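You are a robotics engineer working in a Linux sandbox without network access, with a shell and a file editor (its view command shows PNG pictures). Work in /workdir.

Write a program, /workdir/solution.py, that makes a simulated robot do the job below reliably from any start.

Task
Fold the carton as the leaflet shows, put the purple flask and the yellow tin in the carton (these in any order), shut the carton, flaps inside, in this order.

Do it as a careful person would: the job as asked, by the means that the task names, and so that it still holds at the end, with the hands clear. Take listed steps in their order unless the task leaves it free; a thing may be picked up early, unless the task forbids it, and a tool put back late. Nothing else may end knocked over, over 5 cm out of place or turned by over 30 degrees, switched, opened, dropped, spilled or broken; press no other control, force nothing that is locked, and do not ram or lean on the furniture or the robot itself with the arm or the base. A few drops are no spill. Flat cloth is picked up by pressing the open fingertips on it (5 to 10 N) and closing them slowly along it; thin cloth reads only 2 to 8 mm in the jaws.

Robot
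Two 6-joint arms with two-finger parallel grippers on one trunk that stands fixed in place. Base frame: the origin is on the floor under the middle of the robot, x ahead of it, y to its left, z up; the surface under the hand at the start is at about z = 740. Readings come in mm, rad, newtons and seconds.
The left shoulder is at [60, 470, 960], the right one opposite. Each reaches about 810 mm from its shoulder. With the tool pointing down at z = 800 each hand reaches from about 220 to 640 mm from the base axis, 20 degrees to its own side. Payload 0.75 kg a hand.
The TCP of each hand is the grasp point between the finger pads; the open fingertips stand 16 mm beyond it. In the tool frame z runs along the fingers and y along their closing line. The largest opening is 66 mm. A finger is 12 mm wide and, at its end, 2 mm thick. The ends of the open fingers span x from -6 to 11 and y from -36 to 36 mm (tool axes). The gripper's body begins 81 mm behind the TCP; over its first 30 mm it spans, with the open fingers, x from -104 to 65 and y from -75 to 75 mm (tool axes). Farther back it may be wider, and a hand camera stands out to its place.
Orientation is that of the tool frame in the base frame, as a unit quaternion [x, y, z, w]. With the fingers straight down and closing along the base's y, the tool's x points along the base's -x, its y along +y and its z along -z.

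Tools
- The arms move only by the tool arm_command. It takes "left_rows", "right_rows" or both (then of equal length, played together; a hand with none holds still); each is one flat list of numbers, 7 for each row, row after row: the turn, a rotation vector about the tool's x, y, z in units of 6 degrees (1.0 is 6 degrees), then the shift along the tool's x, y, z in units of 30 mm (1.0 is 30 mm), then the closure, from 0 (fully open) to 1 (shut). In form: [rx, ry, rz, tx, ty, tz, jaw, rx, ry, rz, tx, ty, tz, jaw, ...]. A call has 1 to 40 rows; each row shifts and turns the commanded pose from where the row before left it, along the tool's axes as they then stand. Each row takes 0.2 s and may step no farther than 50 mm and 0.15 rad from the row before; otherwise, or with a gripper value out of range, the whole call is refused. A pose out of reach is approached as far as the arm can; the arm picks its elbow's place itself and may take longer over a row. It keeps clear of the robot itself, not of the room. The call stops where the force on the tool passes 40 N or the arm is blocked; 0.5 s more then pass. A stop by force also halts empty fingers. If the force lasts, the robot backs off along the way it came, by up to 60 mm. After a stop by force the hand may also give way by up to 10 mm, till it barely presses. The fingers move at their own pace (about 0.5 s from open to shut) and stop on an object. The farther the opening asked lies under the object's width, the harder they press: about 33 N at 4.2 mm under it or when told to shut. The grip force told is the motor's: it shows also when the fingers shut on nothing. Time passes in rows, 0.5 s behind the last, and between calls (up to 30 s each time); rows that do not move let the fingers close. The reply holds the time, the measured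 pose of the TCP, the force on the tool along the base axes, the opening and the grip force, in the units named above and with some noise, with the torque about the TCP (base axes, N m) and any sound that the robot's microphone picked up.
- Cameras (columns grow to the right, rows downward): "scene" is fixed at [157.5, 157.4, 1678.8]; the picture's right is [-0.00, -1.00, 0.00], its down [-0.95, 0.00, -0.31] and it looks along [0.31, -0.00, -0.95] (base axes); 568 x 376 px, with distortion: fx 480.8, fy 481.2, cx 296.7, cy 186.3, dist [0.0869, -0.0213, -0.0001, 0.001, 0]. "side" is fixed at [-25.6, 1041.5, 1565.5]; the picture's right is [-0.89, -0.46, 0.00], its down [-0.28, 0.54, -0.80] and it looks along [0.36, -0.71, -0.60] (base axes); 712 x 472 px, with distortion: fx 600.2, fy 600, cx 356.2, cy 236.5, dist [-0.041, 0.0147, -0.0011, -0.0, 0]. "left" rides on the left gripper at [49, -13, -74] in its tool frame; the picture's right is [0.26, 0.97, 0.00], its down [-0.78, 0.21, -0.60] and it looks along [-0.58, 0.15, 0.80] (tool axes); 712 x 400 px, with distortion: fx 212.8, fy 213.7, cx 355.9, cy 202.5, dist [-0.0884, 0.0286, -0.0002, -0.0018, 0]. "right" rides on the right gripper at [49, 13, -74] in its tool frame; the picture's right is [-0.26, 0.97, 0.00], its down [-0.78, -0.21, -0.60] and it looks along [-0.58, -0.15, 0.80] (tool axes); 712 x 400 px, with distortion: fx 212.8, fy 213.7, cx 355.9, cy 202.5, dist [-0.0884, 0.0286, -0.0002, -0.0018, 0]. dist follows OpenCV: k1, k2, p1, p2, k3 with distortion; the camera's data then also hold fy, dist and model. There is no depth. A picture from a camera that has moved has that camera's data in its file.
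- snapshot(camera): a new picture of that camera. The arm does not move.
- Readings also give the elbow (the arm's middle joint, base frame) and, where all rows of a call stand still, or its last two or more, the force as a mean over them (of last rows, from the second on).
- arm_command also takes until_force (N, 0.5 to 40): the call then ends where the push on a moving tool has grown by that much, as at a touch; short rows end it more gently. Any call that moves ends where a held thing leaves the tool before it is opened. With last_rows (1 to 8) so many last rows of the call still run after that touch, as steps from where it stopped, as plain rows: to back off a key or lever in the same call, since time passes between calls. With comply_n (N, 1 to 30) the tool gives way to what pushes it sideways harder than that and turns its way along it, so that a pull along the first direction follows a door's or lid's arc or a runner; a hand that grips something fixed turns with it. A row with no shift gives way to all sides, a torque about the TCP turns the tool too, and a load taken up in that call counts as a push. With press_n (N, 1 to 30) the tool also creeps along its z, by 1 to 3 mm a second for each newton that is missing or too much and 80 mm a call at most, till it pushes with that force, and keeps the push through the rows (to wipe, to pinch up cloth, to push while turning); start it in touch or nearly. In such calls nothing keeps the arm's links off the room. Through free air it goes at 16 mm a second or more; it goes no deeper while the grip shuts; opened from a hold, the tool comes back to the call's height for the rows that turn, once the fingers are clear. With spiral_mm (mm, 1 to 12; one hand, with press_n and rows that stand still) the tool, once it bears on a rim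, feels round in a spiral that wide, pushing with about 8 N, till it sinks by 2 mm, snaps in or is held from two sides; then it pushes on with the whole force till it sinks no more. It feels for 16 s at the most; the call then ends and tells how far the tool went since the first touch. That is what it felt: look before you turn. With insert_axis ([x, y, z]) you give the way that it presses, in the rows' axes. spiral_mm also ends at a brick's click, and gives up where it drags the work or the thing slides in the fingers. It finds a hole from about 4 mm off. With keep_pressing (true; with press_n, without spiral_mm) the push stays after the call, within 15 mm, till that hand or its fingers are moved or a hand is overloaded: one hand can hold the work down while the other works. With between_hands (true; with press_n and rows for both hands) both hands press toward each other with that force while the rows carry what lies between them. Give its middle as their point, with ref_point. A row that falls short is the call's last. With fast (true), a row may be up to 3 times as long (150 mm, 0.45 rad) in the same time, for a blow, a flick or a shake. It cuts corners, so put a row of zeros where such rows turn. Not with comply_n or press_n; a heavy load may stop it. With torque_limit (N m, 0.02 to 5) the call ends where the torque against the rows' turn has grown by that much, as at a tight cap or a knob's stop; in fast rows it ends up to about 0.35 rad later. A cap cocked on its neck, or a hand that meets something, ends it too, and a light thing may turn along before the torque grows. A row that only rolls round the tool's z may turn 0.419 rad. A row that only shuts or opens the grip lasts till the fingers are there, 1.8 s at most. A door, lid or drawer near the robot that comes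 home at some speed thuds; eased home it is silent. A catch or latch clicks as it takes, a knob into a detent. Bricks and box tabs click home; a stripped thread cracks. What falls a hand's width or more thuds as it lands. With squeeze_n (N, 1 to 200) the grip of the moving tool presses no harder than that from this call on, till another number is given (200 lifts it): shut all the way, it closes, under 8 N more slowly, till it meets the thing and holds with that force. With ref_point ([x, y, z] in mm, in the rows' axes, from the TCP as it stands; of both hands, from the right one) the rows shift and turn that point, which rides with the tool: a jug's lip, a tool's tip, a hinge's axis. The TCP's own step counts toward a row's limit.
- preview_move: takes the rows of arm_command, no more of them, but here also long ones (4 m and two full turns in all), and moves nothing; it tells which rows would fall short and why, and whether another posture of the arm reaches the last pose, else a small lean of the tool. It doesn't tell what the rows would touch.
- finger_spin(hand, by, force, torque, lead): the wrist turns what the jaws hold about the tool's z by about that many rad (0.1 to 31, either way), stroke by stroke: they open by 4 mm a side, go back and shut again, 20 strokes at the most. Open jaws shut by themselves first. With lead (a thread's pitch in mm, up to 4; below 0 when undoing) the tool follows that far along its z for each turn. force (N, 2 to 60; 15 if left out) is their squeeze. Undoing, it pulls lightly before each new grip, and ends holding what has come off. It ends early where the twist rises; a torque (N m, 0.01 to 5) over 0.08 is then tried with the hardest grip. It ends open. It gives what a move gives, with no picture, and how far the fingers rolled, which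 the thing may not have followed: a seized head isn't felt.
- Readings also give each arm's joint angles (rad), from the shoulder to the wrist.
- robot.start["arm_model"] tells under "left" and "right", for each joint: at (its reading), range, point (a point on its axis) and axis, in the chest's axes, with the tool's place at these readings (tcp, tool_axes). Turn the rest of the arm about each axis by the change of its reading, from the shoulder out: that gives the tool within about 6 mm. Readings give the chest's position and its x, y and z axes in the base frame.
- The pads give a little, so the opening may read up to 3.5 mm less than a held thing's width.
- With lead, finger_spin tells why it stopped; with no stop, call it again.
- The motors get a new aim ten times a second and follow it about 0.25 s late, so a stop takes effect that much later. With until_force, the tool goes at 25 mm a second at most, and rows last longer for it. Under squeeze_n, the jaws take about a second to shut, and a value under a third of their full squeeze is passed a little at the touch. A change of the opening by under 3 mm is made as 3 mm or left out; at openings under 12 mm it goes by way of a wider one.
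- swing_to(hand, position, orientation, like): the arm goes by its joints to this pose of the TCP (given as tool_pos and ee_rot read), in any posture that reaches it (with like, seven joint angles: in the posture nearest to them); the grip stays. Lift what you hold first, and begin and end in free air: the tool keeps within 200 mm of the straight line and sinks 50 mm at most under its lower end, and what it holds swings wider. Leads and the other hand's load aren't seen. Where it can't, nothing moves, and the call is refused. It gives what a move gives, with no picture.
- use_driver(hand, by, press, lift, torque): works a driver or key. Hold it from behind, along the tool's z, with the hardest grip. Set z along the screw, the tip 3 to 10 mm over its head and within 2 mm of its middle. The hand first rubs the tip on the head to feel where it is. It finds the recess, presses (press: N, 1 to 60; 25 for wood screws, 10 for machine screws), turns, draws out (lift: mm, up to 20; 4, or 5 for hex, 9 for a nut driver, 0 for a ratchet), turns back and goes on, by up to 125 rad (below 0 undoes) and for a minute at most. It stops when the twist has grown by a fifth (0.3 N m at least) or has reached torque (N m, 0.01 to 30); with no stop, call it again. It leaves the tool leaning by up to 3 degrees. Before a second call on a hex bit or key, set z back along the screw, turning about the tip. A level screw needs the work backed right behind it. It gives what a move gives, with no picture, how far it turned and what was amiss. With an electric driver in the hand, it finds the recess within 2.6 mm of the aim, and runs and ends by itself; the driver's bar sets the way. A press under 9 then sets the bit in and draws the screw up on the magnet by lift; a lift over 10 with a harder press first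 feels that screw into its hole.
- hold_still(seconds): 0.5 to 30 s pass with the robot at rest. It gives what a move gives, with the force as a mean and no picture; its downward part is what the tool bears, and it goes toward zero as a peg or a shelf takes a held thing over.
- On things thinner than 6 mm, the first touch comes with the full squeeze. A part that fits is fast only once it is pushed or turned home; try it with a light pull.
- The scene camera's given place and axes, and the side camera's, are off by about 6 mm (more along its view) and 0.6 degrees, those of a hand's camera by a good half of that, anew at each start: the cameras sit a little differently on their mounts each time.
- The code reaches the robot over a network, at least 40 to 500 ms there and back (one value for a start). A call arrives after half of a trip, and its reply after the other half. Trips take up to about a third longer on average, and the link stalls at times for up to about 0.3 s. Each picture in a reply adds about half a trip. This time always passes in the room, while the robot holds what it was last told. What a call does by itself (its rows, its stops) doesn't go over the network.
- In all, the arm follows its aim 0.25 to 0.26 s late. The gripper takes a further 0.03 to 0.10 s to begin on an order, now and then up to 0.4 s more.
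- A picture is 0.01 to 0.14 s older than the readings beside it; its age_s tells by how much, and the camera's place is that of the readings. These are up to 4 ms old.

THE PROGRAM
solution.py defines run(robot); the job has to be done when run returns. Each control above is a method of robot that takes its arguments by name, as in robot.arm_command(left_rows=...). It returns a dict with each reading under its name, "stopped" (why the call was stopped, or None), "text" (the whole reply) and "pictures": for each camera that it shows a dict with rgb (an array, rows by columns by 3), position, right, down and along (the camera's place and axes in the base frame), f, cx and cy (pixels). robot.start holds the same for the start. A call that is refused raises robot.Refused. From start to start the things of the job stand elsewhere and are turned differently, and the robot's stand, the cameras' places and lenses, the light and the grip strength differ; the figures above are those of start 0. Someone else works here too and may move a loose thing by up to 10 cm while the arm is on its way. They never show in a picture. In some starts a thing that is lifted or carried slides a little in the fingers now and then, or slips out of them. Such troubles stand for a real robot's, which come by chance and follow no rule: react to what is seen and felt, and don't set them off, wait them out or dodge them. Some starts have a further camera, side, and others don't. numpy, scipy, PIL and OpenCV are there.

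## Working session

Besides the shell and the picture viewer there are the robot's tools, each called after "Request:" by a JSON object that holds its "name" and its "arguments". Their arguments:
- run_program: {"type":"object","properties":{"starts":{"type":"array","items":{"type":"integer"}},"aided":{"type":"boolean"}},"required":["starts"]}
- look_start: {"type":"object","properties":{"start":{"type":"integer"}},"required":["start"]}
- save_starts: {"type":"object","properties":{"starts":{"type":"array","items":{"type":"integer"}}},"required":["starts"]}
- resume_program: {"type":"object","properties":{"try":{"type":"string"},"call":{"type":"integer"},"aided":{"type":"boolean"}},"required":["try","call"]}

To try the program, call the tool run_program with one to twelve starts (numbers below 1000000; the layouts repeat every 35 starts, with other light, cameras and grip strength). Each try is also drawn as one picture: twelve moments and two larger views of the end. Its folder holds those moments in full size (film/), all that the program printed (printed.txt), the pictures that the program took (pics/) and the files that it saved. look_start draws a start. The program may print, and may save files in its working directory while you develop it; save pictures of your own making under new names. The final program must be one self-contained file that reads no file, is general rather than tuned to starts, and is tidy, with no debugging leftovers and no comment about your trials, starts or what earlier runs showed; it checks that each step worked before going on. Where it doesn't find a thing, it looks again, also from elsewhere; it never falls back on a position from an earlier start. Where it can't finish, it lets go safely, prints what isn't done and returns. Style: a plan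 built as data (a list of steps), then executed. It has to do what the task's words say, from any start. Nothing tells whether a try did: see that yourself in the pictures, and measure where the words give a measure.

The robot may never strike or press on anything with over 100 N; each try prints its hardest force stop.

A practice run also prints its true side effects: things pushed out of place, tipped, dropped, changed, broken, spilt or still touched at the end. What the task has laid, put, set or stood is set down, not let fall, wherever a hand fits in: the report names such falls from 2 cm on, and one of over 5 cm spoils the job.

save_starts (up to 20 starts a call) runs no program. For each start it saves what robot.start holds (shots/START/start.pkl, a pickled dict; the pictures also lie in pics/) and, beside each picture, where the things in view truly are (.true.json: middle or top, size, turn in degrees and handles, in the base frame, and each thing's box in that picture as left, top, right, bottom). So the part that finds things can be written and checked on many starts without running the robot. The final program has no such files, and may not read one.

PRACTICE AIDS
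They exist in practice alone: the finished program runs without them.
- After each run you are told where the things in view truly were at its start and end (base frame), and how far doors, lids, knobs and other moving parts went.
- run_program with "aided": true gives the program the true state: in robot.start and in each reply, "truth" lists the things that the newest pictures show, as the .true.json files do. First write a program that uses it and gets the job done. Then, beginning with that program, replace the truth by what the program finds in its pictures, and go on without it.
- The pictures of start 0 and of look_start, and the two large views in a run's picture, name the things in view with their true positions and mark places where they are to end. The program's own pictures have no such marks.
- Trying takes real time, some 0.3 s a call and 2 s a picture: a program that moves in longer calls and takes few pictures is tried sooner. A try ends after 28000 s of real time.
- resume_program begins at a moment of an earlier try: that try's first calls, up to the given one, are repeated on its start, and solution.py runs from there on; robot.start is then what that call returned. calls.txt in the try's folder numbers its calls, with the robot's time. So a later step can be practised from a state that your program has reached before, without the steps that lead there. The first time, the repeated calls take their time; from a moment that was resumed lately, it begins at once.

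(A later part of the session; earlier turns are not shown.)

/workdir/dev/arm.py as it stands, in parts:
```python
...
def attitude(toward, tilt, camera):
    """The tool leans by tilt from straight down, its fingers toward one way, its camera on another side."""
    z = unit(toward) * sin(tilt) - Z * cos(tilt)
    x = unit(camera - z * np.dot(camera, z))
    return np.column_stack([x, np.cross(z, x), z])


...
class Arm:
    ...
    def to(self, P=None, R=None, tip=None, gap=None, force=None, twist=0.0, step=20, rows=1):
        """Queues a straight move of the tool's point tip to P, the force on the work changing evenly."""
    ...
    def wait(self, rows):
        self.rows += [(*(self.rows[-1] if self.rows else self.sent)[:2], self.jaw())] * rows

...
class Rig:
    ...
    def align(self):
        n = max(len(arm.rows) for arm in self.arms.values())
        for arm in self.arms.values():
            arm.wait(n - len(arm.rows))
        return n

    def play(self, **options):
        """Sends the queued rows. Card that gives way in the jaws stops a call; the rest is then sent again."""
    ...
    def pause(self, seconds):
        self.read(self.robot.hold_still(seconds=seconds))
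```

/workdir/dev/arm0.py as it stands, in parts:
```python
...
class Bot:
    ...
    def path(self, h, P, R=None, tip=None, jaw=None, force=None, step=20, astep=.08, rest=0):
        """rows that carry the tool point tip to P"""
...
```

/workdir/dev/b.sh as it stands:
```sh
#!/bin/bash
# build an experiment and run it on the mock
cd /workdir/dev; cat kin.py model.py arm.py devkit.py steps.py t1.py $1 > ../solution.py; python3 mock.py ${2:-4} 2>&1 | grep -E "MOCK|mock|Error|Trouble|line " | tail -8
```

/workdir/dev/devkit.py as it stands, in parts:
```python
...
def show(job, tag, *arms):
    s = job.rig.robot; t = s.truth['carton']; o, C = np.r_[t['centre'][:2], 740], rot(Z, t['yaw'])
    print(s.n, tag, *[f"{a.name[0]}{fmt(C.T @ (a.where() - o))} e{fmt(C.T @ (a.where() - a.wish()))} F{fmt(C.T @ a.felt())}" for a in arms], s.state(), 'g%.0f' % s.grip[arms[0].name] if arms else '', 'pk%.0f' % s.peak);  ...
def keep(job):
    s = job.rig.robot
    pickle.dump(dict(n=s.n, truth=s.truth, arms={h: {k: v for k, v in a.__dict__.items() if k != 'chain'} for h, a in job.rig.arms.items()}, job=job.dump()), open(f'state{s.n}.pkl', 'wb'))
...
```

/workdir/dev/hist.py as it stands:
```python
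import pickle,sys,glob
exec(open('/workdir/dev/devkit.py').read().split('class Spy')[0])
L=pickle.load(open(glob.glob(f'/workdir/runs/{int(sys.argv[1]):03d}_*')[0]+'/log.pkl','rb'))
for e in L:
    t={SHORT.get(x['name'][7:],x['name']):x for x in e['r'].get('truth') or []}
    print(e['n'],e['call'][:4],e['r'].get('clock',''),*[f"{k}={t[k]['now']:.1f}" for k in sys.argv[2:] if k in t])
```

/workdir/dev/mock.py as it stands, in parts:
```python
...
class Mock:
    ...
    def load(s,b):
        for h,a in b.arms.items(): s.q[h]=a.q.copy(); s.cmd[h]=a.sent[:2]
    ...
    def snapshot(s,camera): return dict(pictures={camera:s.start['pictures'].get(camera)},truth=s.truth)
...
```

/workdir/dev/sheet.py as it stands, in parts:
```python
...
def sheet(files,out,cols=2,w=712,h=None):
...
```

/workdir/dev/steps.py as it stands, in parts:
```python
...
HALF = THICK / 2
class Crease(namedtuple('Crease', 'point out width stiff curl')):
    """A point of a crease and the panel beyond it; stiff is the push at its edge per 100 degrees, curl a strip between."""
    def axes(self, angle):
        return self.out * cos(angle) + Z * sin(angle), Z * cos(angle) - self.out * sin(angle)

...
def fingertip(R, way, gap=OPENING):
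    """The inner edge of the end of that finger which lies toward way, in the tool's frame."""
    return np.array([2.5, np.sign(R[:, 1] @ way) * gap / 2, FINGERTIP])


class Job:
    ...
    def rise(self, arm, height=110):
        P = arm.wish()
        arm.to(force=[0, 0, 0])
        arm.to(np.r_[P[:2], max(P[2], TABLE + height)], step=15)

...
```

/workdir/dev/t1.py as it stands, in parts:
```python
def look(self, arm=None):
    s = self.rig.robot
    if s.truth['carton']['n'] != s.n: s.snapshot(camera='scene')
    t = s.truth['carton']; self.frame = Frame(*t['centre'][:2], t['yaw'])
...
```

View /workdir/runs/053_start4/film.png

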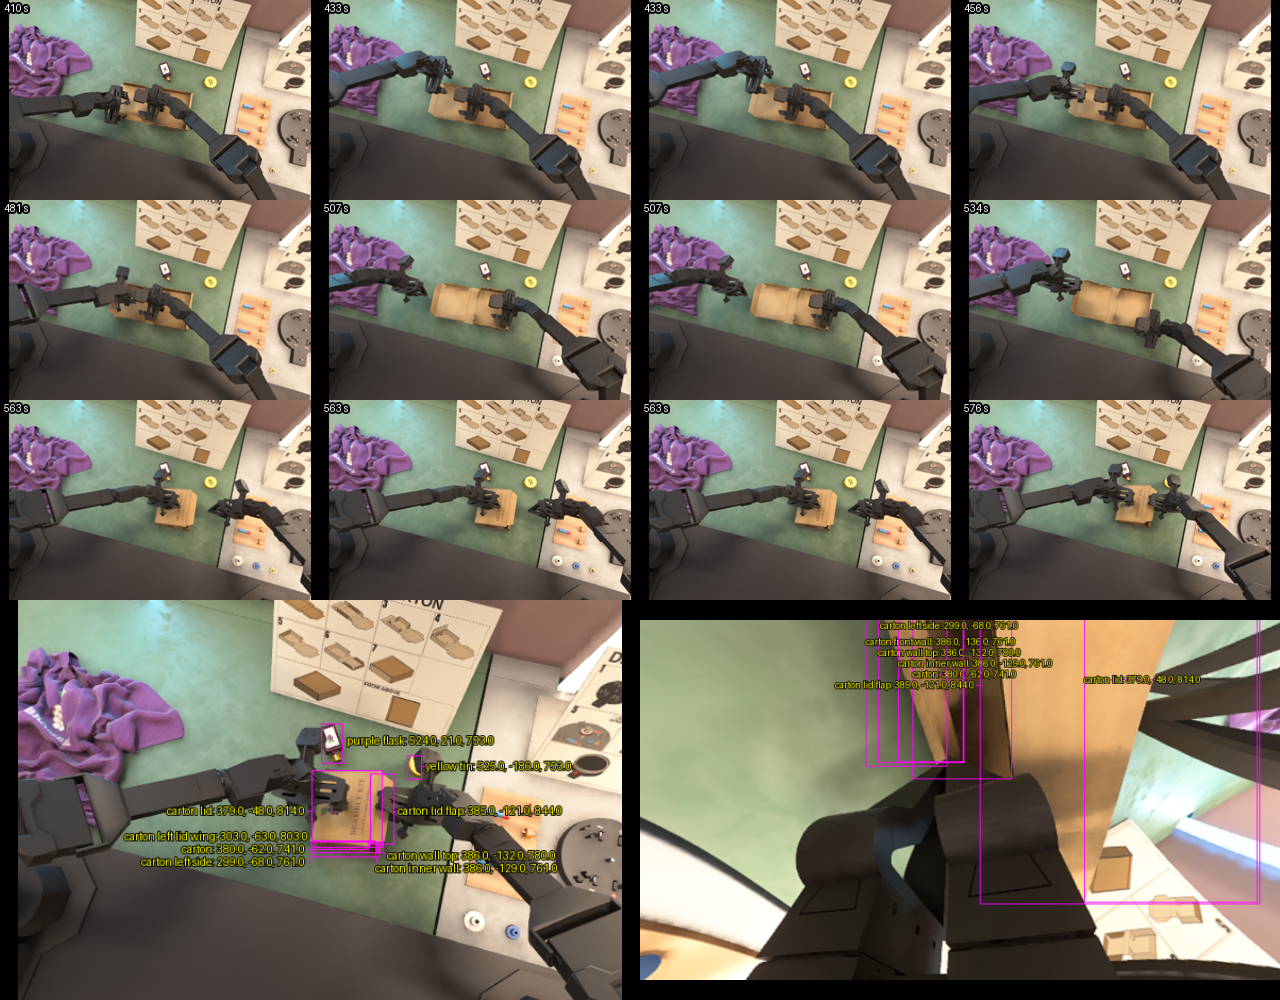

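```bash
cd /workdir; python3 dev/hist.py 50 back lid flap wing+ wing-; cat runs/050*/printed.txt | tail -30; for d in runs/006* runs/007* runs/052* runs/053*; do echo $d; stat -c '%y %n' $d/calls.txt $d/printed.txt $d/film.png 2>/dev/null| cut -c12-19,36-; ls -tr --time-style=+%T -l $d | sed -n 2p; done
```

```text
165 snap  back=90.7 lid=51.4 flap=84.5 wing+=101.0 wing-=95.1
166 arm_ 590.9 back=90.7 lid=69.8 flap=84.5 wing+=100.9 wing-=95.1
167 arm_ 595.0 back=90.6 lid=70.0 flap=84.5 wing+=100.9 wing-=95.1
168 arm_ 597.2 back=90.6 lid=69.9 flap=116.0 wing+=100.9 wing-=95.0
169 arm_ 599.1 back=90.6 lid=80.1 flap=107.2 wing+=100.9 wing-=95.0
170 arm_ 600.8 back=90.6 lid=80.5 flap=100.1 wing+=100.9 wing-=95.0
171 arm_ 602.7 back=90.7 lid=92.3 flap=100.1 wing+=100.9 wing-=95.0
172 hold 608.4 back=90.7 lid=92.3 flap=100.3 wing+=100.9 wing-=95.0
173 arm_ 610.4 back=79.9 lid=66.9 flap=100.1 wing+=100.9 wing-=95.0
174 hold 621.1 back=77.0 lid=65.1 flap=100.1 wing+=100.9 wing-=95.0
166 a 162 l(-0.8 -31.7 77.5) e(-0.8 -0.2 0.2) F(-0.3 0.9 -0.8) C365,-60,741 y3 t0 lid=70 g25 pk16
     back=91 lid=70 flap=84 wing+=101 wing-=95 bear+=90 bear-=90
168 tuck l(-1.7 -31.9 77.5) e(-0.8 -1.5 0.2) F(-1.0 3.3 0.2) C366,-61,741 y3 t0 flap=116 g26 pk12
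     back=91 lid=70 flap=116 wing+=101 wing-=95 bear+=90 bear-=90
168 R r(0.2 -56.0 54.5) e(1.1 -0.0 -2.5) F(-2.6 -3.0 4.3) C366,-61,741 y3 t0  g25 pk0
169 a 171 l(-1.0 -36.8 59.5) e(-0.9 0.3 -0.8) F(-1.3 3.3 -0.5) C365,-59,741 y3 t0 lid=80 flap=107 g26 pk16
     back=91 lid=80 flap=107 wing+=101 wing-=95 bear+=90 bear-=90
169 R r(-0.3 -64.3 46.9) e(-0.3 -0.3 -1.1) F(0.1 -0.1 1.5) C365,-59,741 y3 t0  g25 pk0
170 R off l(-1.9 -37.4 58.7) e(-1.9 -0.3 -1.6) F(-1.7 5.3 0.8) C365,-59,741 y3 t0 flap=100 g26 pk14
     back=91 lid=80 flap=100 wing+=101 wing-=95 bear+=90 bear-=90
171 shut l(-1.9 -38.4 36.5) e(-3.8 1.7 -6.3) F(0.1 1.5 -5.1) C363,-58,741 y3 t0 side+=89 lid=92 g25 pk18
     back=91 lid=92 flap=100 wing+=101 wing-=95 bear+=90 bear-=90
172 held l(-1.3 -39.0 36.5) e(-3.2 1.1 -6.3) F(-0.8 3.7 -4.2) C363,-58,741 y3 t0  g26 pk13
     back=91 lid=92 flap=100 wing+=101 wing-=95 bear+=90 bear-=90
173 off l(-1.7 -18.3 103.7) e(-3.5 -1.2 3.7) F(2.2 -2.9 -2.1) C364,-81,741 y4 t0 back=80 lid=67 g26 pk8
     back=80 lid=67 flap=100 wing+=101 wing-=95 bear+=89 bear-=89
174 later l(-0.2 -9.3 109.8) e(-1.7 -2.2 9.8) F(3.2 -6.4 -6.0) C365,-91,741 y4 t0 back=77 lid=65 g26 pk6
     back=77 lid=65 flap=100 wing+=101 wing-=95 bear+=88 bear-=89
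runs/006_start12
00:00:00 runs/006_start12/calls.txt
09:45:51 runs/006_start12/printed.txt
00:00:00 runs/006_start12/film.png
-rw-r--r-- 1 agent agent  1389820 00:00:00 film.png
runs/006_start19
00:00:00 runs/006_start19/calls.txt
09:45:47 runs/006_start19/printed.txt
00:00:00 runs/006_start19/film.png
-rw-r--r-- 1 agent agent  1587508 00:00:00 film.png
runs/006_start4
00:00:00 runs/006_start4/calls.txt
09:45:50 runs/006_start4/printed.txt
00:00:00 runs/006_start4/film.png
-rw-r--r-- 1 agent agent  1588972 00:00:00 film.png
runs/006_start7
00:00:00 runs/006_start7/calls.txt
09:45:50 runs/006_start7/printed.txt
00:00:00 runs/006_start7/film.png
-rw-r--r-- 1 agent agent  1578311 00:00:00 film.png
runs/007_start12
00:00:00 runs/007_start12/calls.txt
09:57:05 runs/007_start12/printed.txt
00:00:00 runs/007_start12/film.png
-rw-r--r-- 1 agent agent 1425650 00:00:00 film.png
runs/007_start4
00:00:00 runs/007_start4/calls.txt
09:57:08 runs/007_start4/printed.txt
00:00:00 runs/007_start4/film.png
-rw-r--r-- 1 agent agent 1561984 00:00:00 film.png
runs/052_start4
00:00:00 runs/052_start4/calls.txt
13:19:53 runs/052_start4/printed.txt
00:00:00 runs/052_start4/film.png
-rw-r--r-- 1 agent agent 1353619 00:00:00 film.png
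runs/053_start4
00:00:00 runs/053_start4/calls.txt
13:27:16 runs/053_start4/printed.txt
00:00:00 runs/053_start4/film.png
-rw-r--r-- 1 agent agent 1342274 00:00:00 film.png
```

```bash
cd /workdir; cat > dev/s1.py <<'EOF'
RESUME = (52, 155)
def script(job, rig, s, L, R):
    f = job.frame
    def ang(tag, *arms):
        rig.play(); show(job, tag, *(arms or [L])); print('    ', *[f"{k}={s.truth[k]['now']:.0f}" for k in ('back', 'lid', 'flap', 'wing+', 'wing-', 'bear+', 'bear-') if s.truth[k]['n'] == s.n])
    back = Crease(np.array([0, 74, 0]), Y, 38, 4.5, 0)
    def lidpoint(b, a, r, d):
        along, across = back.axes(a)
        return back.point + Z * HALF + 38 * back.axes(b)[0] + r * along + d * across
    def flappoint(b, a, flap, r, d):
        along, across = back.axes(a + flap)
        return lidpoint(b, a, 138, 0) + r * along + d * across
    def hand(tilt, gap, way):
        Rm = f.R @ attitude(Y, tilt, -X)
        return Rm, fingertip(Rm, way * f.R[:, 1], gap), gap
    P = flappoint(90, 162, 50, 19, -HALF)
    R.to(f(P + [0, -10, 20]), *hand(42, 24, -1)); R.to(f(P), step=4); R.wait(2); ang('takeover', L, R)
    L.to(force=[0, 0, 0]); L.to(f(0, 0, 110)); L.to(f(0, 95, 75)); L.to(f(0, 88, 32)); ang('behind', L, R); job.look(); f = job.frame
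    L.to(f(0, 75.4, 32), step=3); L.wait(2); ang('backstop', L, R); keep(job)
    for fl in (58, 66, 74, 82, 90, 98, 102):
        H = (fl - 52) * .07
        R.to(f(flappoint(90, 162, fl, 19, -HALF)), force=f.R @ [0, H, -1], step=4); L.to(force=f.R @ [0, -H, 0]); rig.align()
        if fl == 74: ang('half', L, R)
    ang('tuck', L, R); s.snapshot(camera='right')
    for a in (164, 166, 168, 170):
        R.to(f(flappoint(90, a, 102, 19, -HALF)), step=3)
    ang('a 170', L, R); keep(job)
    for a, tilt in ((172, 30), (174, 20), (176, 10), (178, 5), (180, 0)):
        R.to(f(lidpoint(90, a, 124, -HALF)), *hand(tilt, 24, 1), force=[0, 0, -2 - (a - 172) * .7], step=3); L.to(force=[0, 0, 0]); rig.align()
    ang('shut', L, R); rig.pause(3); keep(job)
    L.to(f(0, 100, 40)); job.rise(L, 100); ang('L off')
    job.rise(R, 140); ang('off', R); rig.pause(20); ang('later'); keep(job)
EOF
dev/b.sh s1.py
```

```text
mock time 45.6
```

Request:
{"name": "resume_program", "arguments": {"try": "052_start4", "call": 155, "aided": true}}

```text
start 4: the program ran to its end; ended at 610 s after 14 calls; force stops 0; side effects: none; picture: runs/054_start4/film.png
truly, at the start (base frame, mm): carton middle [344.0, -38.0, 741.0], turned 6.0 degrees; purple flask middle [524.0, 21.0, 753.0], turned 123.0 degrees; carton inside top [344.0, -36.0, 743.0], turned 6.0 degrees; yellow tin middle [525.0, -186.0, 753.0], turned -146.0 degrees; carton lid middle [324.0, 142.0, 741.0], turned to 0.0 degrees (shut 90.0, open 0.0); carton back wall middle [334.0, 55.0, 741.0], turned to -0.0 degrees (shut 90.0, open 0.0); carton right lid wing middle [414.0, 155.0, 741.0], turned to 0.0 degrees (shut 90.0, open 0.0); carton left lid wing middle [233.0, 135.0, 741.0], turned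 to 0.0 degrees (shut 90.0, open 0.0); carton right back ear middle [434.0, 65.0, 741.0], turned to 0.0 degrees (shut 90.0, open 0.0); carton lid flap middle [314.0, 225.0, 741.0], turned to 0.0 degrees (shut 90.0, open 0.0); carton inner wall middle [360.0, -175.0, 741.0], turned to 0.0 degrees (shut 90.0, open 0.0); carton left back ear middle [234.0, 43.0, 741.0], turned to 0.0 degrees (shut 90.0, open 0.0); carton wall top middle [357.0, -153.0, 741.0], turned to 0.0 degrees (shut 90.0, open 0.0); carton front wall middle [355.0, -130.0, 741.0], turned to -0.0 degrees (shut 90.0, open 0.0); carton left front ear middle [255.0, -143.0, 741.0], turned to 0.0 degrees (shut 90.0, open 0.0); battery cell middle [350.0, -372.0, 752.0], turned -90.0 degrees
truly, at the end (base frame, mm): carton middle [371.0, -59.0, 741.0], turned 5.0 degrees; purple flask middle [524.0, 21.0, 753.0], turned 123.0 degrees; carton inside top [371.0, -57.0, 743.0], turned 5.0 degrees; yellow tin middle [525.0, -186.0, 753.0], turned -146.0 degrees; carton back wall middle [365.0, 16.0, 761.0], turned to 86.5 degrees (shut 90.0, open 0.0); carton left back ear middle [306.0, 7.0, 760.0], turned to 89.2 degrees (shut 90.0, open 0.0); carton wall top middle [377.0, -130.0, 780.0], turned to 84.8 degrees (shut 90.0, open 0.0); carton lid middle [371.0, -52.0, 781.0], turned to 91.9 degrees (shut 90.0, open 0.0); carton lid flap middle [376.0, -122.0, 769.0], turned to 86.8 degrees (shut 90.0, open 0.0); carton inner wall middle [377.0, -126.0, 761.0], turned to 94.0 degrees (shut 90.0, open 0.0); carton front wall middle [377.0, -133.0, 761.0], turned to 89.2 degrees (shut 90.0, open 0.0); carton right lid wing middle [446.0, -49.0, 767.0], turned to 96.7 degrees (shut 90.0, open 0.0); carton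 left lid wing middle [294.0, -61.0, 767.0], turned to 88.1 degrees (shut 90.0, open 0.0); carton right side middle [453.0, -52.0, 761.0], turned to 88.7 degrees (shut 90.0, open 0.0); carton left side middle [290.0, -66.0, 761.0], turned to 90.1 degrees (shut 90.0, open 0.0); battery cell middle [350.0, -372.0, 752.0], turned -90.0 degrees
truly, parts that move: carton lid turns from 90 (shut) to 0 (open) degrees: 0 at the start, 0 to 91.9 on the way, 91.9 at the end; carton back wall turns from 90 (shut) to 0 (open) degrees: -0 at the start, -0 to 90.7 on the way, 86.5 at the end; carton right lid wing turns from 90 (shut) to 0 (open) degrees: 0 at the start, 0 to 97.4 on the way, 96.7 at the end; carton left lid wing turns from 90 (shut) to 0 (open) degrees: 0 at the start, 0 to 88.4 on the way, 88.1 at the end; carton right back ear turns from 90 (shut) to 0 (open) degrees: 0 at the start, 0 to 0 on the way, 0 at the end; carton lid flap turns from 90 (shut) to 0 (open) degrees: 0 at the start, 0 to 102.5 on the way, 86.8 at the end; carton inner wall turns from 90 (shut) to 0 (open) degrees: 0 at the start, 0 to 94.1 on the way, 94 at the end; carton left back ear turns from 90 (shut) to 0 (open) degrees: 0 at the start, 0 to 90 on the way, 89.2 at the end
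157 takeover l(-1.8 -26.4 74.9) e(0.9 -1.1 -1.7) F(-1.4 3.6 0.6) r(1.6 -76.2 73.6) e(1.9 0.9 0.4) F(0.3 0.5 -1.0) C369,-58,741 y5 t0 flap=50 g26 pk11
     back=91 lid=71 flap=50 wing+=97 wing-=88 bear-=90
158 behind l(-1.0 85.4 34.8) e(0.3 0.3 2.8) F(2.1 -5.3 -3.4) r(1.0 -75.9 73.8) e(2.3 1.1 0.7) F(0.2 0.4 -1.1) C370,-58,741 y5 t0  g25 pk11
     back=90 lid=71 flap=50 wing+=97 wing-=88 bear-=90
159 backstop l(0.8 75.3 32.9) e(0.8 -0.1 0.9) F(1.0 -2.9 -1.1) r(1.4 -75.7 73.5) e(2.7 1.3 0.3) F(-0.4 -0.2 -0.6) C370,-58,741 y5 t0  g26 pk13
     back=90 lid=71 flap=50 wing+=97 wing-=88 bear-=90
160 half l(0.6 73.9 33.4) e(1.7 -0.6 1.4) F(0.2 -3.0 -0.2) r(1.4 -70.6 66.1) e(2.5 -0.6 -1.0) F(0.0 2.9 -1.3) C371,-57,741 y5 t0 lid=72 flap=73 g26 pk12
     back=90 lid=72 flap=73 wing+=97 wing-=88 bear-=90
161 tuck l(1.5 73.9 34.4) e(2.5 -1.6 2.4) F(-0.9 -2.6 0.3) r(1.5 -60.3 63.6) e(2.5 0.2 0.3) F(-1.7 2.4 0.9) C371,-58,742 y5 t0 back=89 flap=102 g25 pk14
     back=89 lid=72 flap=102 wing+=97 wing-=88 bear-=89
163 a 170 l(1.4 74.0 34.4) e(2.4 -1.5 2.3) F(-0.8 -2.8 0.3) r(0.9 -63.9 43.6) e(1.9 -1.3 -0.7) F(1.1 6.1 -2.4) C371,-58,742 y5 t0 lid=81 flap=100 g26 pk8
     back=89 lid=81 flap=100 wing+=97 wing-=88 bear-=89
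   ! 164 stopped in row 3 (right hand): the held thing left the tool; the commanded pose is now the measured one
165 shut l(0.4 76.2 32.5) e(1.3 -0.3 0.5) F(-2.2 3.7 2.7) r(0.5 -48.8 43.7) e(1.5 0.1 2.9) F(-0.4 0.3 -9.5) C371,-59,741 y5 t0 back=86 lid=92 flap=87 g26 pk13
     back=86 lid=92 flap=87 wing+=97 wing-=88 bear-=89
167 L off l(3.1 96.2 111.9) e(4.0 -4.9 11.9) F(0.5 -1.5 -8.1) C371,-59,741 y5 t0  g25 pk10
     back=86 lid=92 flap=87 wing+=97 wing-=88 bear-=89
168 off r(1.1 -46.4 150.1) e(2.0 2.5 10.1) F(0.6 0.9 -7.9) C371,-59,741 y5 t0  g0 pk8
     back=86 lid=92 flap=87 wing+=97 wing-=88 bear-=89
169 later l(5.4 94.2 119.8) e(6.3 -6.9 19.8) F(1.8 -5.4 -14.2) C371,-59,741 y5 t0  g26 pk7
     back=86 lid=92 flap=87 wing+=97 wing-=88 bear-=89
```

View /workdir/runs/054_start4/film.png

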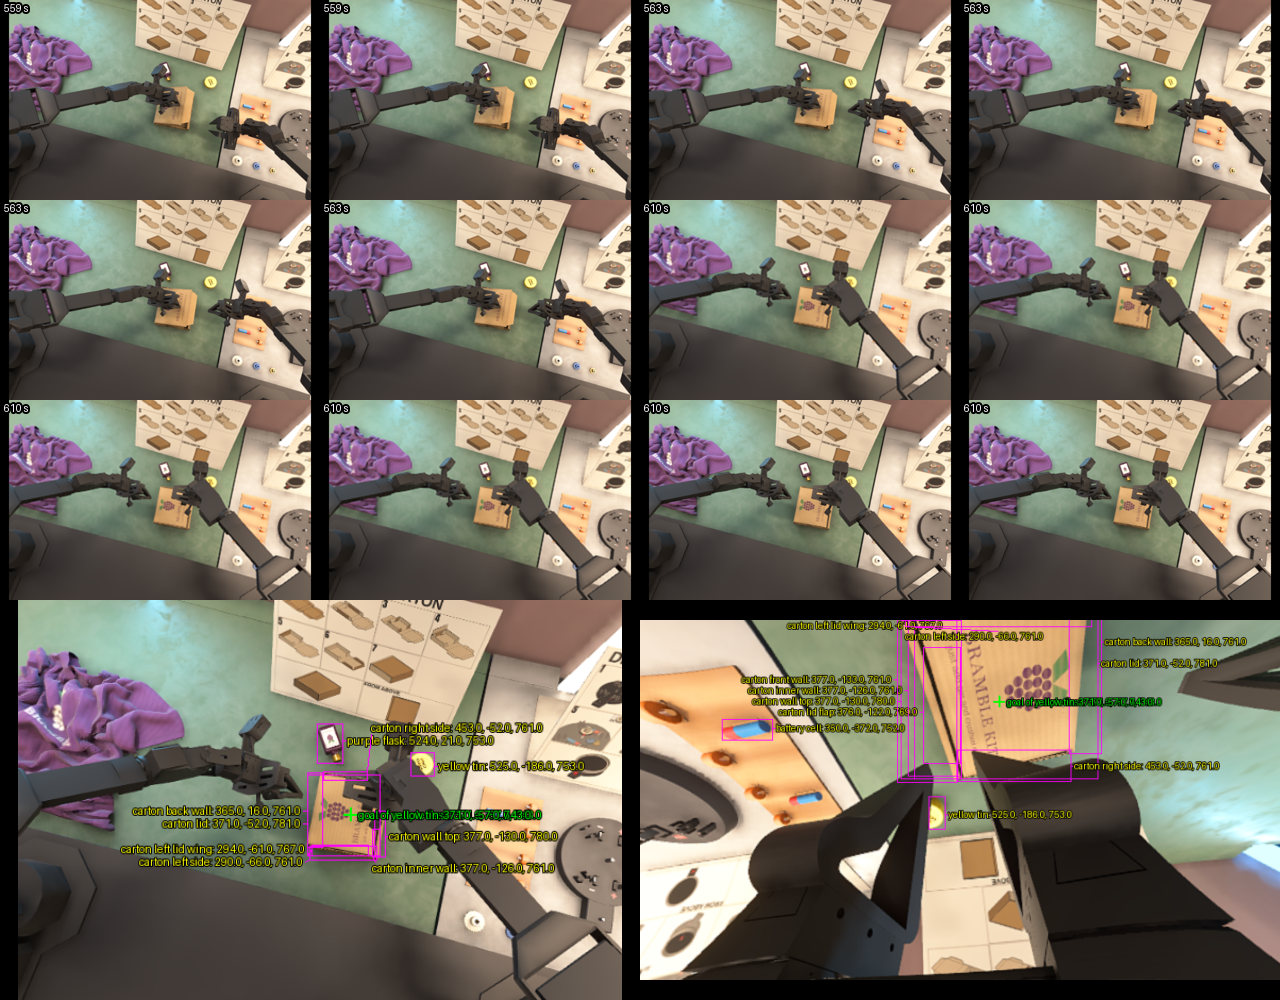

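```bash
cd /workdir; cp dev/s1.py dev/s_tuck.py; cat dev/fit0.py dev/fit1.py dev/off.py
```

```text
from off import *
exec(open('/workdir/dev/model.py').read())
from scipy.optimize import least_squares

def edge_samples(step=4.0):
    out=[]
    for name,(_,_,_,poly) in PANELS.items():
        poly=np.array(poly,float)
        for i,(a,b) in enumerate(zip(poly,np.roll(poly,-1,0))):
            L=np.linalg.norm(b-a)
            if L<5: continue
            d=(b-a)/L; n=max(1,int((L-3)/step))
            for s in (np.arange(n)+.5)/n*(L-3)+1.5:
                p=a+d*s; nn=np.array([d[1],-d[0]])
                q=p+nn*4
                if any(cv2.pointPolygonTest(np.array(P[3],np.float32),tuple(q),False)>=0 for P in PANELS.values()): continue
                out.append((name,i,p,d,nn))
    for sg in (1,-1):
        poly=np.array([(sg*x,y) for x,y in [(27,-69),(27,-65),(63,-65),(63,-69)]][::sg],float)
        for i,(a,b) in enumerate(zip(poly,np.roll(poly,-1,0))):
            L=np.linalg.norm(b-a);d=(b-a)/L; n=max(1,int((L-3)/step))
            for s in (np.arange(n)+.5)/n*(L-3)+1.5: out.append(('slot%d'%sg,i,a+d*s,d,np.array([d[1],-d[0]])))
    return out
S=edge_samples()
SP=np.array([s[2] for s in S]);SD=np.array([s[3] for s in S]);SN=np.array([s[4] for s in S])

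def classify(rgb,uv):
    f=cv2.GaussianBlur(rgb.astype(np.float32),(0,0),0.8)+3
    uv=np.round(uv).astype(int);uv=uv[(uv>=0).all(1)&(uv[:,0]<f.shape[1])&(uv[:,1]<f.shape[0])]
    c=f[uv[:,1],uv[:,0]];c=c[(c[:,0]>110)&(c[:,0]>c[:,1])&(c[:,1]>1.1*c[:,2])]
    ref=np.median(c,0) if len(c)>5 else np.array([220,185,135.])
    f=f/ref.astype(np.float32)
    r=np.log(f[...,0]/f[...,1]);b=np.log(f[...,2]/f[...,1])
    card=(r>-0.13)&(r<0.2)&(b<0.16)&(b>-0.35)&(f[...,0]>0.45)
    table=(r<-0.2)&(f[...,1]>.3)&(b<0.42)
    return card,table,f*200

GP=np.array([(x,y) for x in range(-100,101,10) for y in range(-140,261,10) if abs(x)<70 or abs(y)<100],float)
def fit(cam,o,C,verbose=False):
    card,table,f=classify(cam.rgb,cam.project(o+np.c_[GP,0*GP[:,0]]@C.T))
    card=card.astype(np.float32);table=table.astype(np.float32)
    feat=(f[...,0]-0.5*f[...,1]).astype(np.float32)
    p0,R0=cam.p.copy(),cam.R.copy()
    def setx(x):
        cam.R=R0@Rot.from_rotvec(x[3:]).as_matrix().T; cam.p=p0+x[:3]
    W=lambda P,z: o+np.c_[P,np.broadcast_to(z,len(P))]@C.T
    x=np.zeros(6)
    for h,N in [(4,22),(4,14),(3,10),(2,9),(1,9),(1,6),(.5,10),(.5,10)]:
        setx(x)
        facing=((cam.p-W(SP,0))*(np.c_[SN,0*SN[:,0]]@C.T)).sum(1)>0
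        z=np.where(facing,0,THICK);P=W(SP,z)
        uv=cam.project(P);t=cam.project(W(SP+SD,z))-uv;t/=np.linalg.norm(t,axis=1)[:,None]+1e-9
        n=np.c_[t[:,1],-t[:,0]];n*=np.sign(((cam.project(W(SP+SN,z))-uv)*n).sum(1))[:,None]
        k=np.arange(-N-5,N+6)*h
        L=(uv[:,None]+n[:,None]*k[None,:,None]).astype(np.float32)
        g=lambda im:cv2.remap(im,L[...,0],L[...,1],cv2.INTER_LINEAR,borderValue=0)
        c,tb,ft=g(card),g(table),g(feat)
        M=2*N+1
        ins=sum(c[:,j:j+M] for j in range(0,3))/3; outs=sum(tb[:,j:j+M] for j in range(8,11))/3
        grad=ft[:,4:4+M]-ft[:,6:6+M]
        sc=np.maximum(grad,0)*(ins>.6)*(outs>.6)*np.exp(-.3*(np.arange(-N,N+1)/N)**2)
        j=sc.argmax(1);I=np.arange(len(j));ok=(sc[I,j]>3)&(j>0)&(j<M-1)&(((P-cam.p)@cam.R[2])>20)
        j=np.clip(j,1,M-2);a,b_,c_=grad[I,j-1],grad[I,j],grad[I,j+1]
        off=(j-N+np.clip(.5*(a-c_)/np.minimum(a-2*b_+c_,-1e-6),-1,1))*h
        tgt=uv+n*off[:,None]
        def res(x):
            setx(x);return np.r_[((cam.project(P[ok])-tgt[ok])*n[ok]).sum(1)/max(h*1.5,.7),x[:3]/15,x[3:]/.07]
        r=least_squares(res,x,loss='cauchy',x_scale=[10]*3+[.05]*3);x=r.x
    setx(x);e=((cam.project(P)-tgt)*n).sum(1)
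    cov=np.linalg.inv(r.jac.T@r.jac)
    return dict(x=x,ok=ok,e=e,tgt=tgt,z=z,n2=n,cov=cov,uv=cam.project(P))
def frame(truth):
    t=[t for t in truth if t['name']=='carton'][0]
    return np.r_[t['centre'][:2],740.],turn([0,0,1],np.radians(t['yaw']))
if __name__=='__main__':
    out={};ims=[]
    for st in [4,19,12,7]:
        L=pickle.load(open(f'/workdir/runs/006_start{st}/log.pkl','rb'));out[st]=[]
        for e in L:
            if e['kind']=='pic' and e['cam'] in('left','right'):
                cam=Camera(e['pic']);o,C=frame(e['truth']);p0,R0=cam.p.copy(),cam.R.copy()
                r=fit(cam,o,C);r.update(p=cam.p,R=cam.R,p0=p0,R0=R0,o=o,C=C,r=e['r'],cam=e['cam'],n=e['n'],K=cam.K,dist=cam.dist);out[st].append(r)
                if st==99: print(e['n'],e['cam'],o[:2],r['ok'].sum(),'med %.2f'%np.median(np.abs(r['e'][r['ok']])),r['x'][:3].round(1),np.degrees(r['x'][3:]).round(1),np.sqrt(np.diag(r['cov'])[:3]).round(1))
                if e['n']%30==5:
                    im=cam.rgb[...,::-1].copy()
                    for u,k in zip(r['uv'],r['ok']):
                        if abs(u).max()<2000: cv2.circle(im,tuple(np.round(u).astype(int).tolist()),1,(0,0,255) if k else (255,0,0),-1)
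                    ims.append(im)
    import collections
    acc=collections.defaultdict(list)
    for st in out:
        for r in out[st]:
            cam=Camera(dict(rgb=0,position=r['p'],right=r['R'][0],down=r['R'][1],along=r['R'][2],f=r['K'][0,0],fy=r['K'][1,1],cx=r['K'][0,2],cy=r['K'][1,2],dist=r['dist']))
            W=lambda P: r['o']+np.c_[P,r['z']]@r['C'].T
            sc=((cam.project(W(SP+SN))-cam.project(W(SP)))*r['n2']).sum(1)
            for i in np.where(r['ok']&(sc>0.8)&(abs(r['e'])<4))[0]: acc[S[i][:2]].append((-r['e'][i]/sc[i],r['z'][i]))
    for k,v in sorted(acc.items()):
        v=np.array(v);m=v[:,1]>0
        print(k,len(v),'top %.2f bottom %.2f'%(np.median(v[m,0]) if m.any() else 9,np.median(v[~m,0]) if (~m).any() else 9),end=' ; ')
    pickle.dump(out,open('/workdir/tmp/cal.pkl','wb'))
    sheet(ims[:9],'/workdir/tmp/s.png',3,520)
from off import *
from scipy.optimize import least_squares
cal=pickle.load(open('/workdir/tmp/cal.pkl','rb'))
d0=pickle.load(open('/workdir/shots/0/start.pkl','rb'))
CH={h:Chain(d0['arm_model'][h],np.array([0,0,960.])) for h in('left','right')}
def grav(ch,q):
    p,R,J,pts=ch.forward(q,True)
    ax=J[3:].T; sh,el,wr=pts[1],pts[2],pts[4]
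    ms=[(1,.8,sh+.74*(el-sh)),(2,.79,el+.35*(wr-el)),(3,.32,el+.84*(wr-el)),(4,.41,wr+R[:,2]*47),(5,.75,wr+R[:,2]*95-R[:,0]*12)]
    return np.array([sum(np.dot(ax[j],np.cross(c-pts[j],[0,0,-9.81*m]))/1000 for k,m,c in ms if k>=j) for j in range(6)])
if __name__=='__main__':
  RES={}
  for st in cal:
    L=pickle.load(open(f'/workdir/runs/006_start{st}/log.pkl','rb'))
    for h in CH:
        ch=CH[h];D=[e for e in cal[st] if e['cam']==h and e['ok'].sum()>45]
        for e in D:
            e['q']=np.array(e['r'][h+'_joint angles'])[JOINTS];e['g']=grav(ch,e['q'])
            mv=[m for m in L if m['n']==e['n']-1][0];qc,_=ch.inverse(*mv['cmd'][h],e['q']);qb,_=ch.inverse(*mv['paths'][h][max(-2,-len(mv['paths'][h]))][:2],qc);e['s']=np.tanh((qc-qb)/.01)
            p,R=ch.forward(e['q']);e['mp']=R.T@(e['p0']-p);e['mR']=e['R0']@R
            e['W']=np.linalg.cholesky(np.linalg.inv(e['cov']*.25+np.diag([.3**2]*3+[.001**2]*3))).T
        def pred(x,e):
            p,R=ch.forward(e['q']+x[:6]+np.radians([0,-.025,.06,.1,.05,0])*e['g']+x[6:12]*e['g']+x[12:18]*e['s'])
            return p+R@(e['mp']+x[18:21]),Rot.from_rotvec(x[21:24]).as_matrix()@e['mR']@R.T
        def err(x,e):
            p,R=pred(x,e);Z=turn([0,0,1],x[26]+1e-12)
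            return np.r_[p-(e['o']+Z@(e['p']-e['o'])+[x[24],x[25],0]),rotvec(R.T@e['R']@Z.T)]
        for use in ([0,0],):
            sig=np.r_[[.04]*6,np.array([.01,.01,.01,.05,.05,.05])*max(use[0],1e-4),np.ones(6)*.02*max(use[1],1e-4),[3]*3,[.006]*3,.4,.4,.005]
            r=least_squares(lambda z:np.concatenate([e['W']@err(z*sig,e) for e in D]+[z]),np.zeros(27),loss='soft_l1');x=r.x*sig
            E=np.array([err(x,e) for e in D if np.sqrt(np.trace(e['cov'][:3,:3]))<2])
            print(st,h,len(D),use,'cost %.0f'%r.cost,'rms',np.sqrt((E[:,:3]**2).mean(0)).round(1),np.degrees(np.sqrt((E[:,3:]**2).mean(0))).round(2))
            RES[st,h]=(x,D[0]['mp'],D[0]['mR'])
            if use[1]: print('      off',np.degrees(x[:6]).round(1),'flex',np.degrees(x[6:12]).round(2),'play',np.degrees(x[12:18]).round(1),'mount',x[18:21].round(1),np.degrees(x[21:24]).round(1))
  pickle.dump(RES,open('/workdir/tmp/res.pkl','wb'))
import sys,pickle,glob,json
for f in ['kin','cam']: exec(open(f'/workdir/dev/{f}.py').read())
from sheet import sheet
np.set_printoptions(suppress=True,precision=2,linewidth=200)
def load(n): return pickle.load(open(glob.glob(f'/workdir/runs/{n:03d}_*')[0]+'/log.pkl','rb'))
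def rect(cam,o,ex,ey,xr,yr,s):
    X,Y=np.meshgrid(np.arange(xr[0],xr[1],1/s),np.arange(yr[0],yr[1],1/s))
    P=np.array(o)+X[...,None]*np.array(ex)+Y[...,None]*np.array(ey)
    uv=cam.project(P).astype(np.float32)
    return cv2.remap(cam.rgb[...,::-1].copy(),uv[...,0],uv[...,1],cv2.INTER_CUBIC)
def grid(im,xr,yr,s,d=20,col=(255,0,0)):
    o=im.copy()
    for x in range(int(np.ceil(xr[0]/d))*d,xr[1],d):
        u=int((x-xr[0])*s); cv2.line(o,(u,0),(u,im.shape[0]),col,1); cv2.putText(im,str(x),(u+1,10),0,0.35,(0,0,255),1)
    for y in range(int(np.ceil(yr[0]/d))*d,yr[1],d):
        v=int((y-yr[0])*s); cv2.line(o,(0,v),(im.shape[1],v),col,1); cv2.putText(im,str(y),(1,v-1),0,0.35,(0,0,255),1)
    return cv2.addWeighted(im,0.8,o,0.2,0)
```

```bash
cd /workdir; cat dev/lay.py; cd dev; python3 lay.py; python3 - <<'EOF'
import json
for s in range(20):
    T=json.load(open(f'/workdir/shots/{s}/pics/000_scene.true.json')); T=T['things'] if isinstance(T,dict) else T
    print(s,*[f"{t['name'][:6]} {t['centre'][0]:.0f},{t['centre'][1]:.0f},{t['centre'][2]:.0f} y{t.get('yaw',0):.0f};" for t in T if 'centre' in t and (t['name']=='carton' or not t['name'].startswith('carton'))])
print([t for t in T if not t['name'].startswith('carton')])
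EOF
```

```text
from off import *
exec(open('/workdir/dev/model.py').read())
ims=[]
for st in range(20):
    d=pickle.load(open(f'/workdir/shots/{st}/start.pkl','rb'));cam=Camera(d['pictures']['scene'])
    T={}
    for f in glob.glob(f'/workdir/shots/{st}/pics/*.true.json'):
        t=json.load(open(f)); t=t if isinstance(t,list) else t['things']
        for x in t: T[x['name']]=x
    s=.4
    im=rect(cam,[720,500,740],[0,-1,0],[-1,0,0],(0,950),(0,620),s)
    px=lambda P:np.round(np.c_[(500-P[:,1])*s,(720-P[:,0])*s]).astype(np.int32)
    c=T['carton'];C=turn([0,0,1],np.radians(c['yaw']+1e-6))[:2,:2]
    for n,p in PANELS.items(): cv2.polylines(im,[px(np.array(p[3])@C.T+c['centre'][:2])],True,(0,0,255),1)
    for n in('purple flask','yellow tin'):
        if n in T:
            t=T[n];a,b=np.array(t['size'][:2])/2;C=turn([0,0,1],np.radians(t['yaw']+1e-6))[:2,:2]
            cv2.polylines(im,[px(np.array([(a,b),(a,-b),(-a,-b),(-a,b)])@C.T+t['centre'][:2])],True,(255,0,0),1)
    cv2.line(im,(0,int(542*s)),(999,int(542*s)),(0,255,255),1);cv2.line(im,(200,0),(200,999),(255,255,0),1)
    cv2.putText(im,'%d: %d %d %d'%(st,*c['centre'][:2],c['yaw']),(3,243),0,.5,(255,255,255),1)
    ims.append(im)
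sheet(ims,'/workdir/tmp/s.png',4,380)
0 carton 420,178,741 y-11; purple 596,128,753 y160; yellow 474,-46,753 y18; large  275,-215,752 y90; batter 400,-222,752 y-90;
1 carton 316,5,741 y-34; purple 518,-2,753 y-115; yellow 519,-137,753 y-158;
2 carton 273,-9,741 y-6; purple 495,59,753 y24; yellow 454,-102,753 y-42;
3 carton 315,-132,741 y5; purple 508,47,753 y-54; yellow 510,-106,753 y103; batter 460,-372,752 y-90; batter 350,-372,752 y-90; parts  405,-400,743 y-90;
4 carton 344,-38,741 y6; purple 524,21,753 y123; yellow 525,-186,753 y-146; batter 350,-372,752 y-90;
5 carton 318,-2,741 y-12; purple 543,77,753 y-21; yellow 474,-191,753 y83; purple 434,659,758 y0; batter 400,-322,752 y-90; batter 510,-322,752 y-90; parts  455,-350,743 y-90; orange 426,-390,755 y0; orange 372,-390,755 y180; large  275,-315,752 y90; orange 484,-390,755 y180; orange 540,-390,755 y180;
6 carton 324,-52,741 y-14; purple 554,-144,753 y-160; yellow 520,12,753 y-157; batter 401,-322,752 y-90; large  275,-315,752 y90;
7 carton 346,3,741 y18; purple 525,-210,753 y163; yellow 518,-86,753 y51; batter 460,-372,752 y-90; batter 350,-372,752 y-90; parts  405,-400,743 y-90; orange 434,-440,755 y180; orange 376,-440,755 y0; orange 490,-440,755 y180;
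8 carton 405,112,741 y20; purple 593,190,753 y150; yellow 600,-30,753 y39; turnta 490,-680,756 y90; speed  325,-525,750 y90;
9 carton 447,53,741 y-3; purple 513,-157,753 y30; yellow 638,87,753 y-114; purple 484,659,758 y0; large  325,-315,752 y90; batter 450,-322,752 y-90; blue g 325,-395,750 y90; orange 422,-390,755 y180; orange 476,-390,755 y0;
10 carton 379,123,741 y-10; purple 568,166,753 y-98; yellow 562,-40,753 y-119;
11 carton 330,-158,741 y28; purple 542,40,753 y-119; yellow 566,-143,753 y-143; batter 400,-422,752 y-90; batter 510,-422,752 y-90; parts  455,-450,743 y-90;
12 carton 345,-22,741 y12; purple 536,108,753 y-16; yellow 539,-113,753 y116; turnta 440,-730,756 y90; speed  275,-575,750 y90; snow s 322,-955,751 y-90; turnta 439,-495,764 y-90;
13 carton 298,-48,741 y6; purple 490,155,753 y147; yellow 498,-147,753 y-19; batter 351,-372,752 y-90;
14 carton 372,118,741 y24; purple 557,236,753 y168; yellow 585,15,753 y10; turnta 440,-680,756 y90; speed  275,-525,750 y90; turnta 439,-445,764 y-90; snow s 322,-905,751 y-90;
15 carton 319,6,741 y-24; purple 514,-29,753 y-177; yellow 479,-175,753 y75; batter 460,-372,752 y-90; batter 350,-372,752 y-90;
16 carton 286,-37,741 y-2; purple 527,8,753 y-11; yellow 499,-205,753 y42; batter 350,-372,752 y-90; batter 460,-372,752 y-90;
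17 carton 344,109,741 y33; purple 544,219,753 y-83; yellow 527,-5,753 y-14; large  275,-215,752 y90; batter 400,-222,752 y-90;
18 carton 346,-118,741 y5; purple 494,132,753 y109; yellow 538,-21,753 y82; batter 350,-322,752 y-90;
19 carton 371,47,741 y10; purple 555,123,753 y90; yellow 558,-57,753 y170;
[{'name': 'purple flask', 'centre': [555.0, 123.0, 753.0], 'size': [42.0, 87.0, 26.0], 'yaw': 90.0, 'tilt': 0, 'foot_top_z': [740.0, 766.0], 'box': [304, 147, 336, 181]}, {'name': 'yellow tin', 'centre': [558.0, -57.0, 753.0], 'size': [53.0, 53.0, 26.0], 'yaw': 170.0, 'tilt': 0, 'foot_top_z': [740.0, 766.0], 'box': [370, 198, 396, 223]}]
```

View /workdir/tmp/s.png

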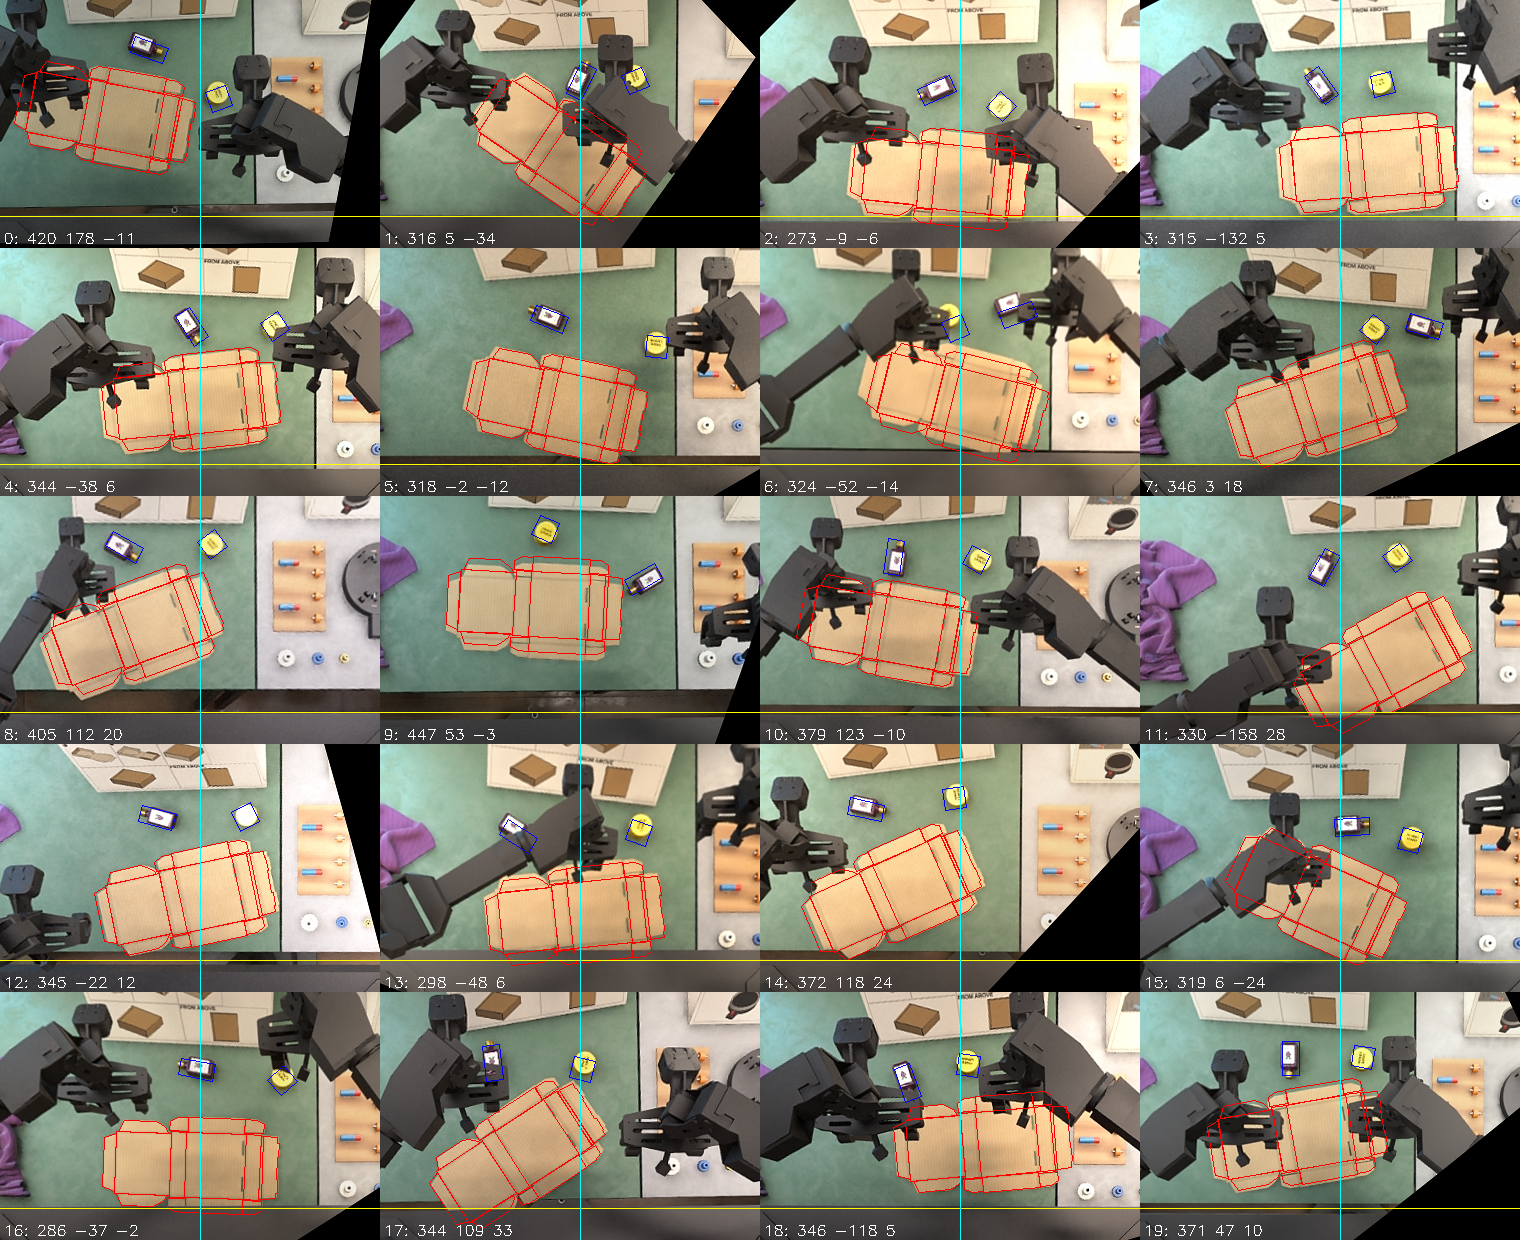

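```bash
cd /workdir; ls runs/028*/pics runs/030*/pics runs/054*/pics | grep -E "(left|right).png"; python3 - <<'EOF'
import sys,glob; sys.path.insert(0,'/workdir/dev')
from sheet import sheet
fs=[f for r in ('028','030','054') for f in sorted(glob.glob(f'/workdir/runs/{r}*/pics/*.png')) if f.endswith(('left.png','right.png'))]
print(len(fs)); sheet(fs[:8],'/workdir/tmp/s.png',2,712)
EOF
```

```text
101_right.png
102_left.png
105_right.png
215_right.png
4
```

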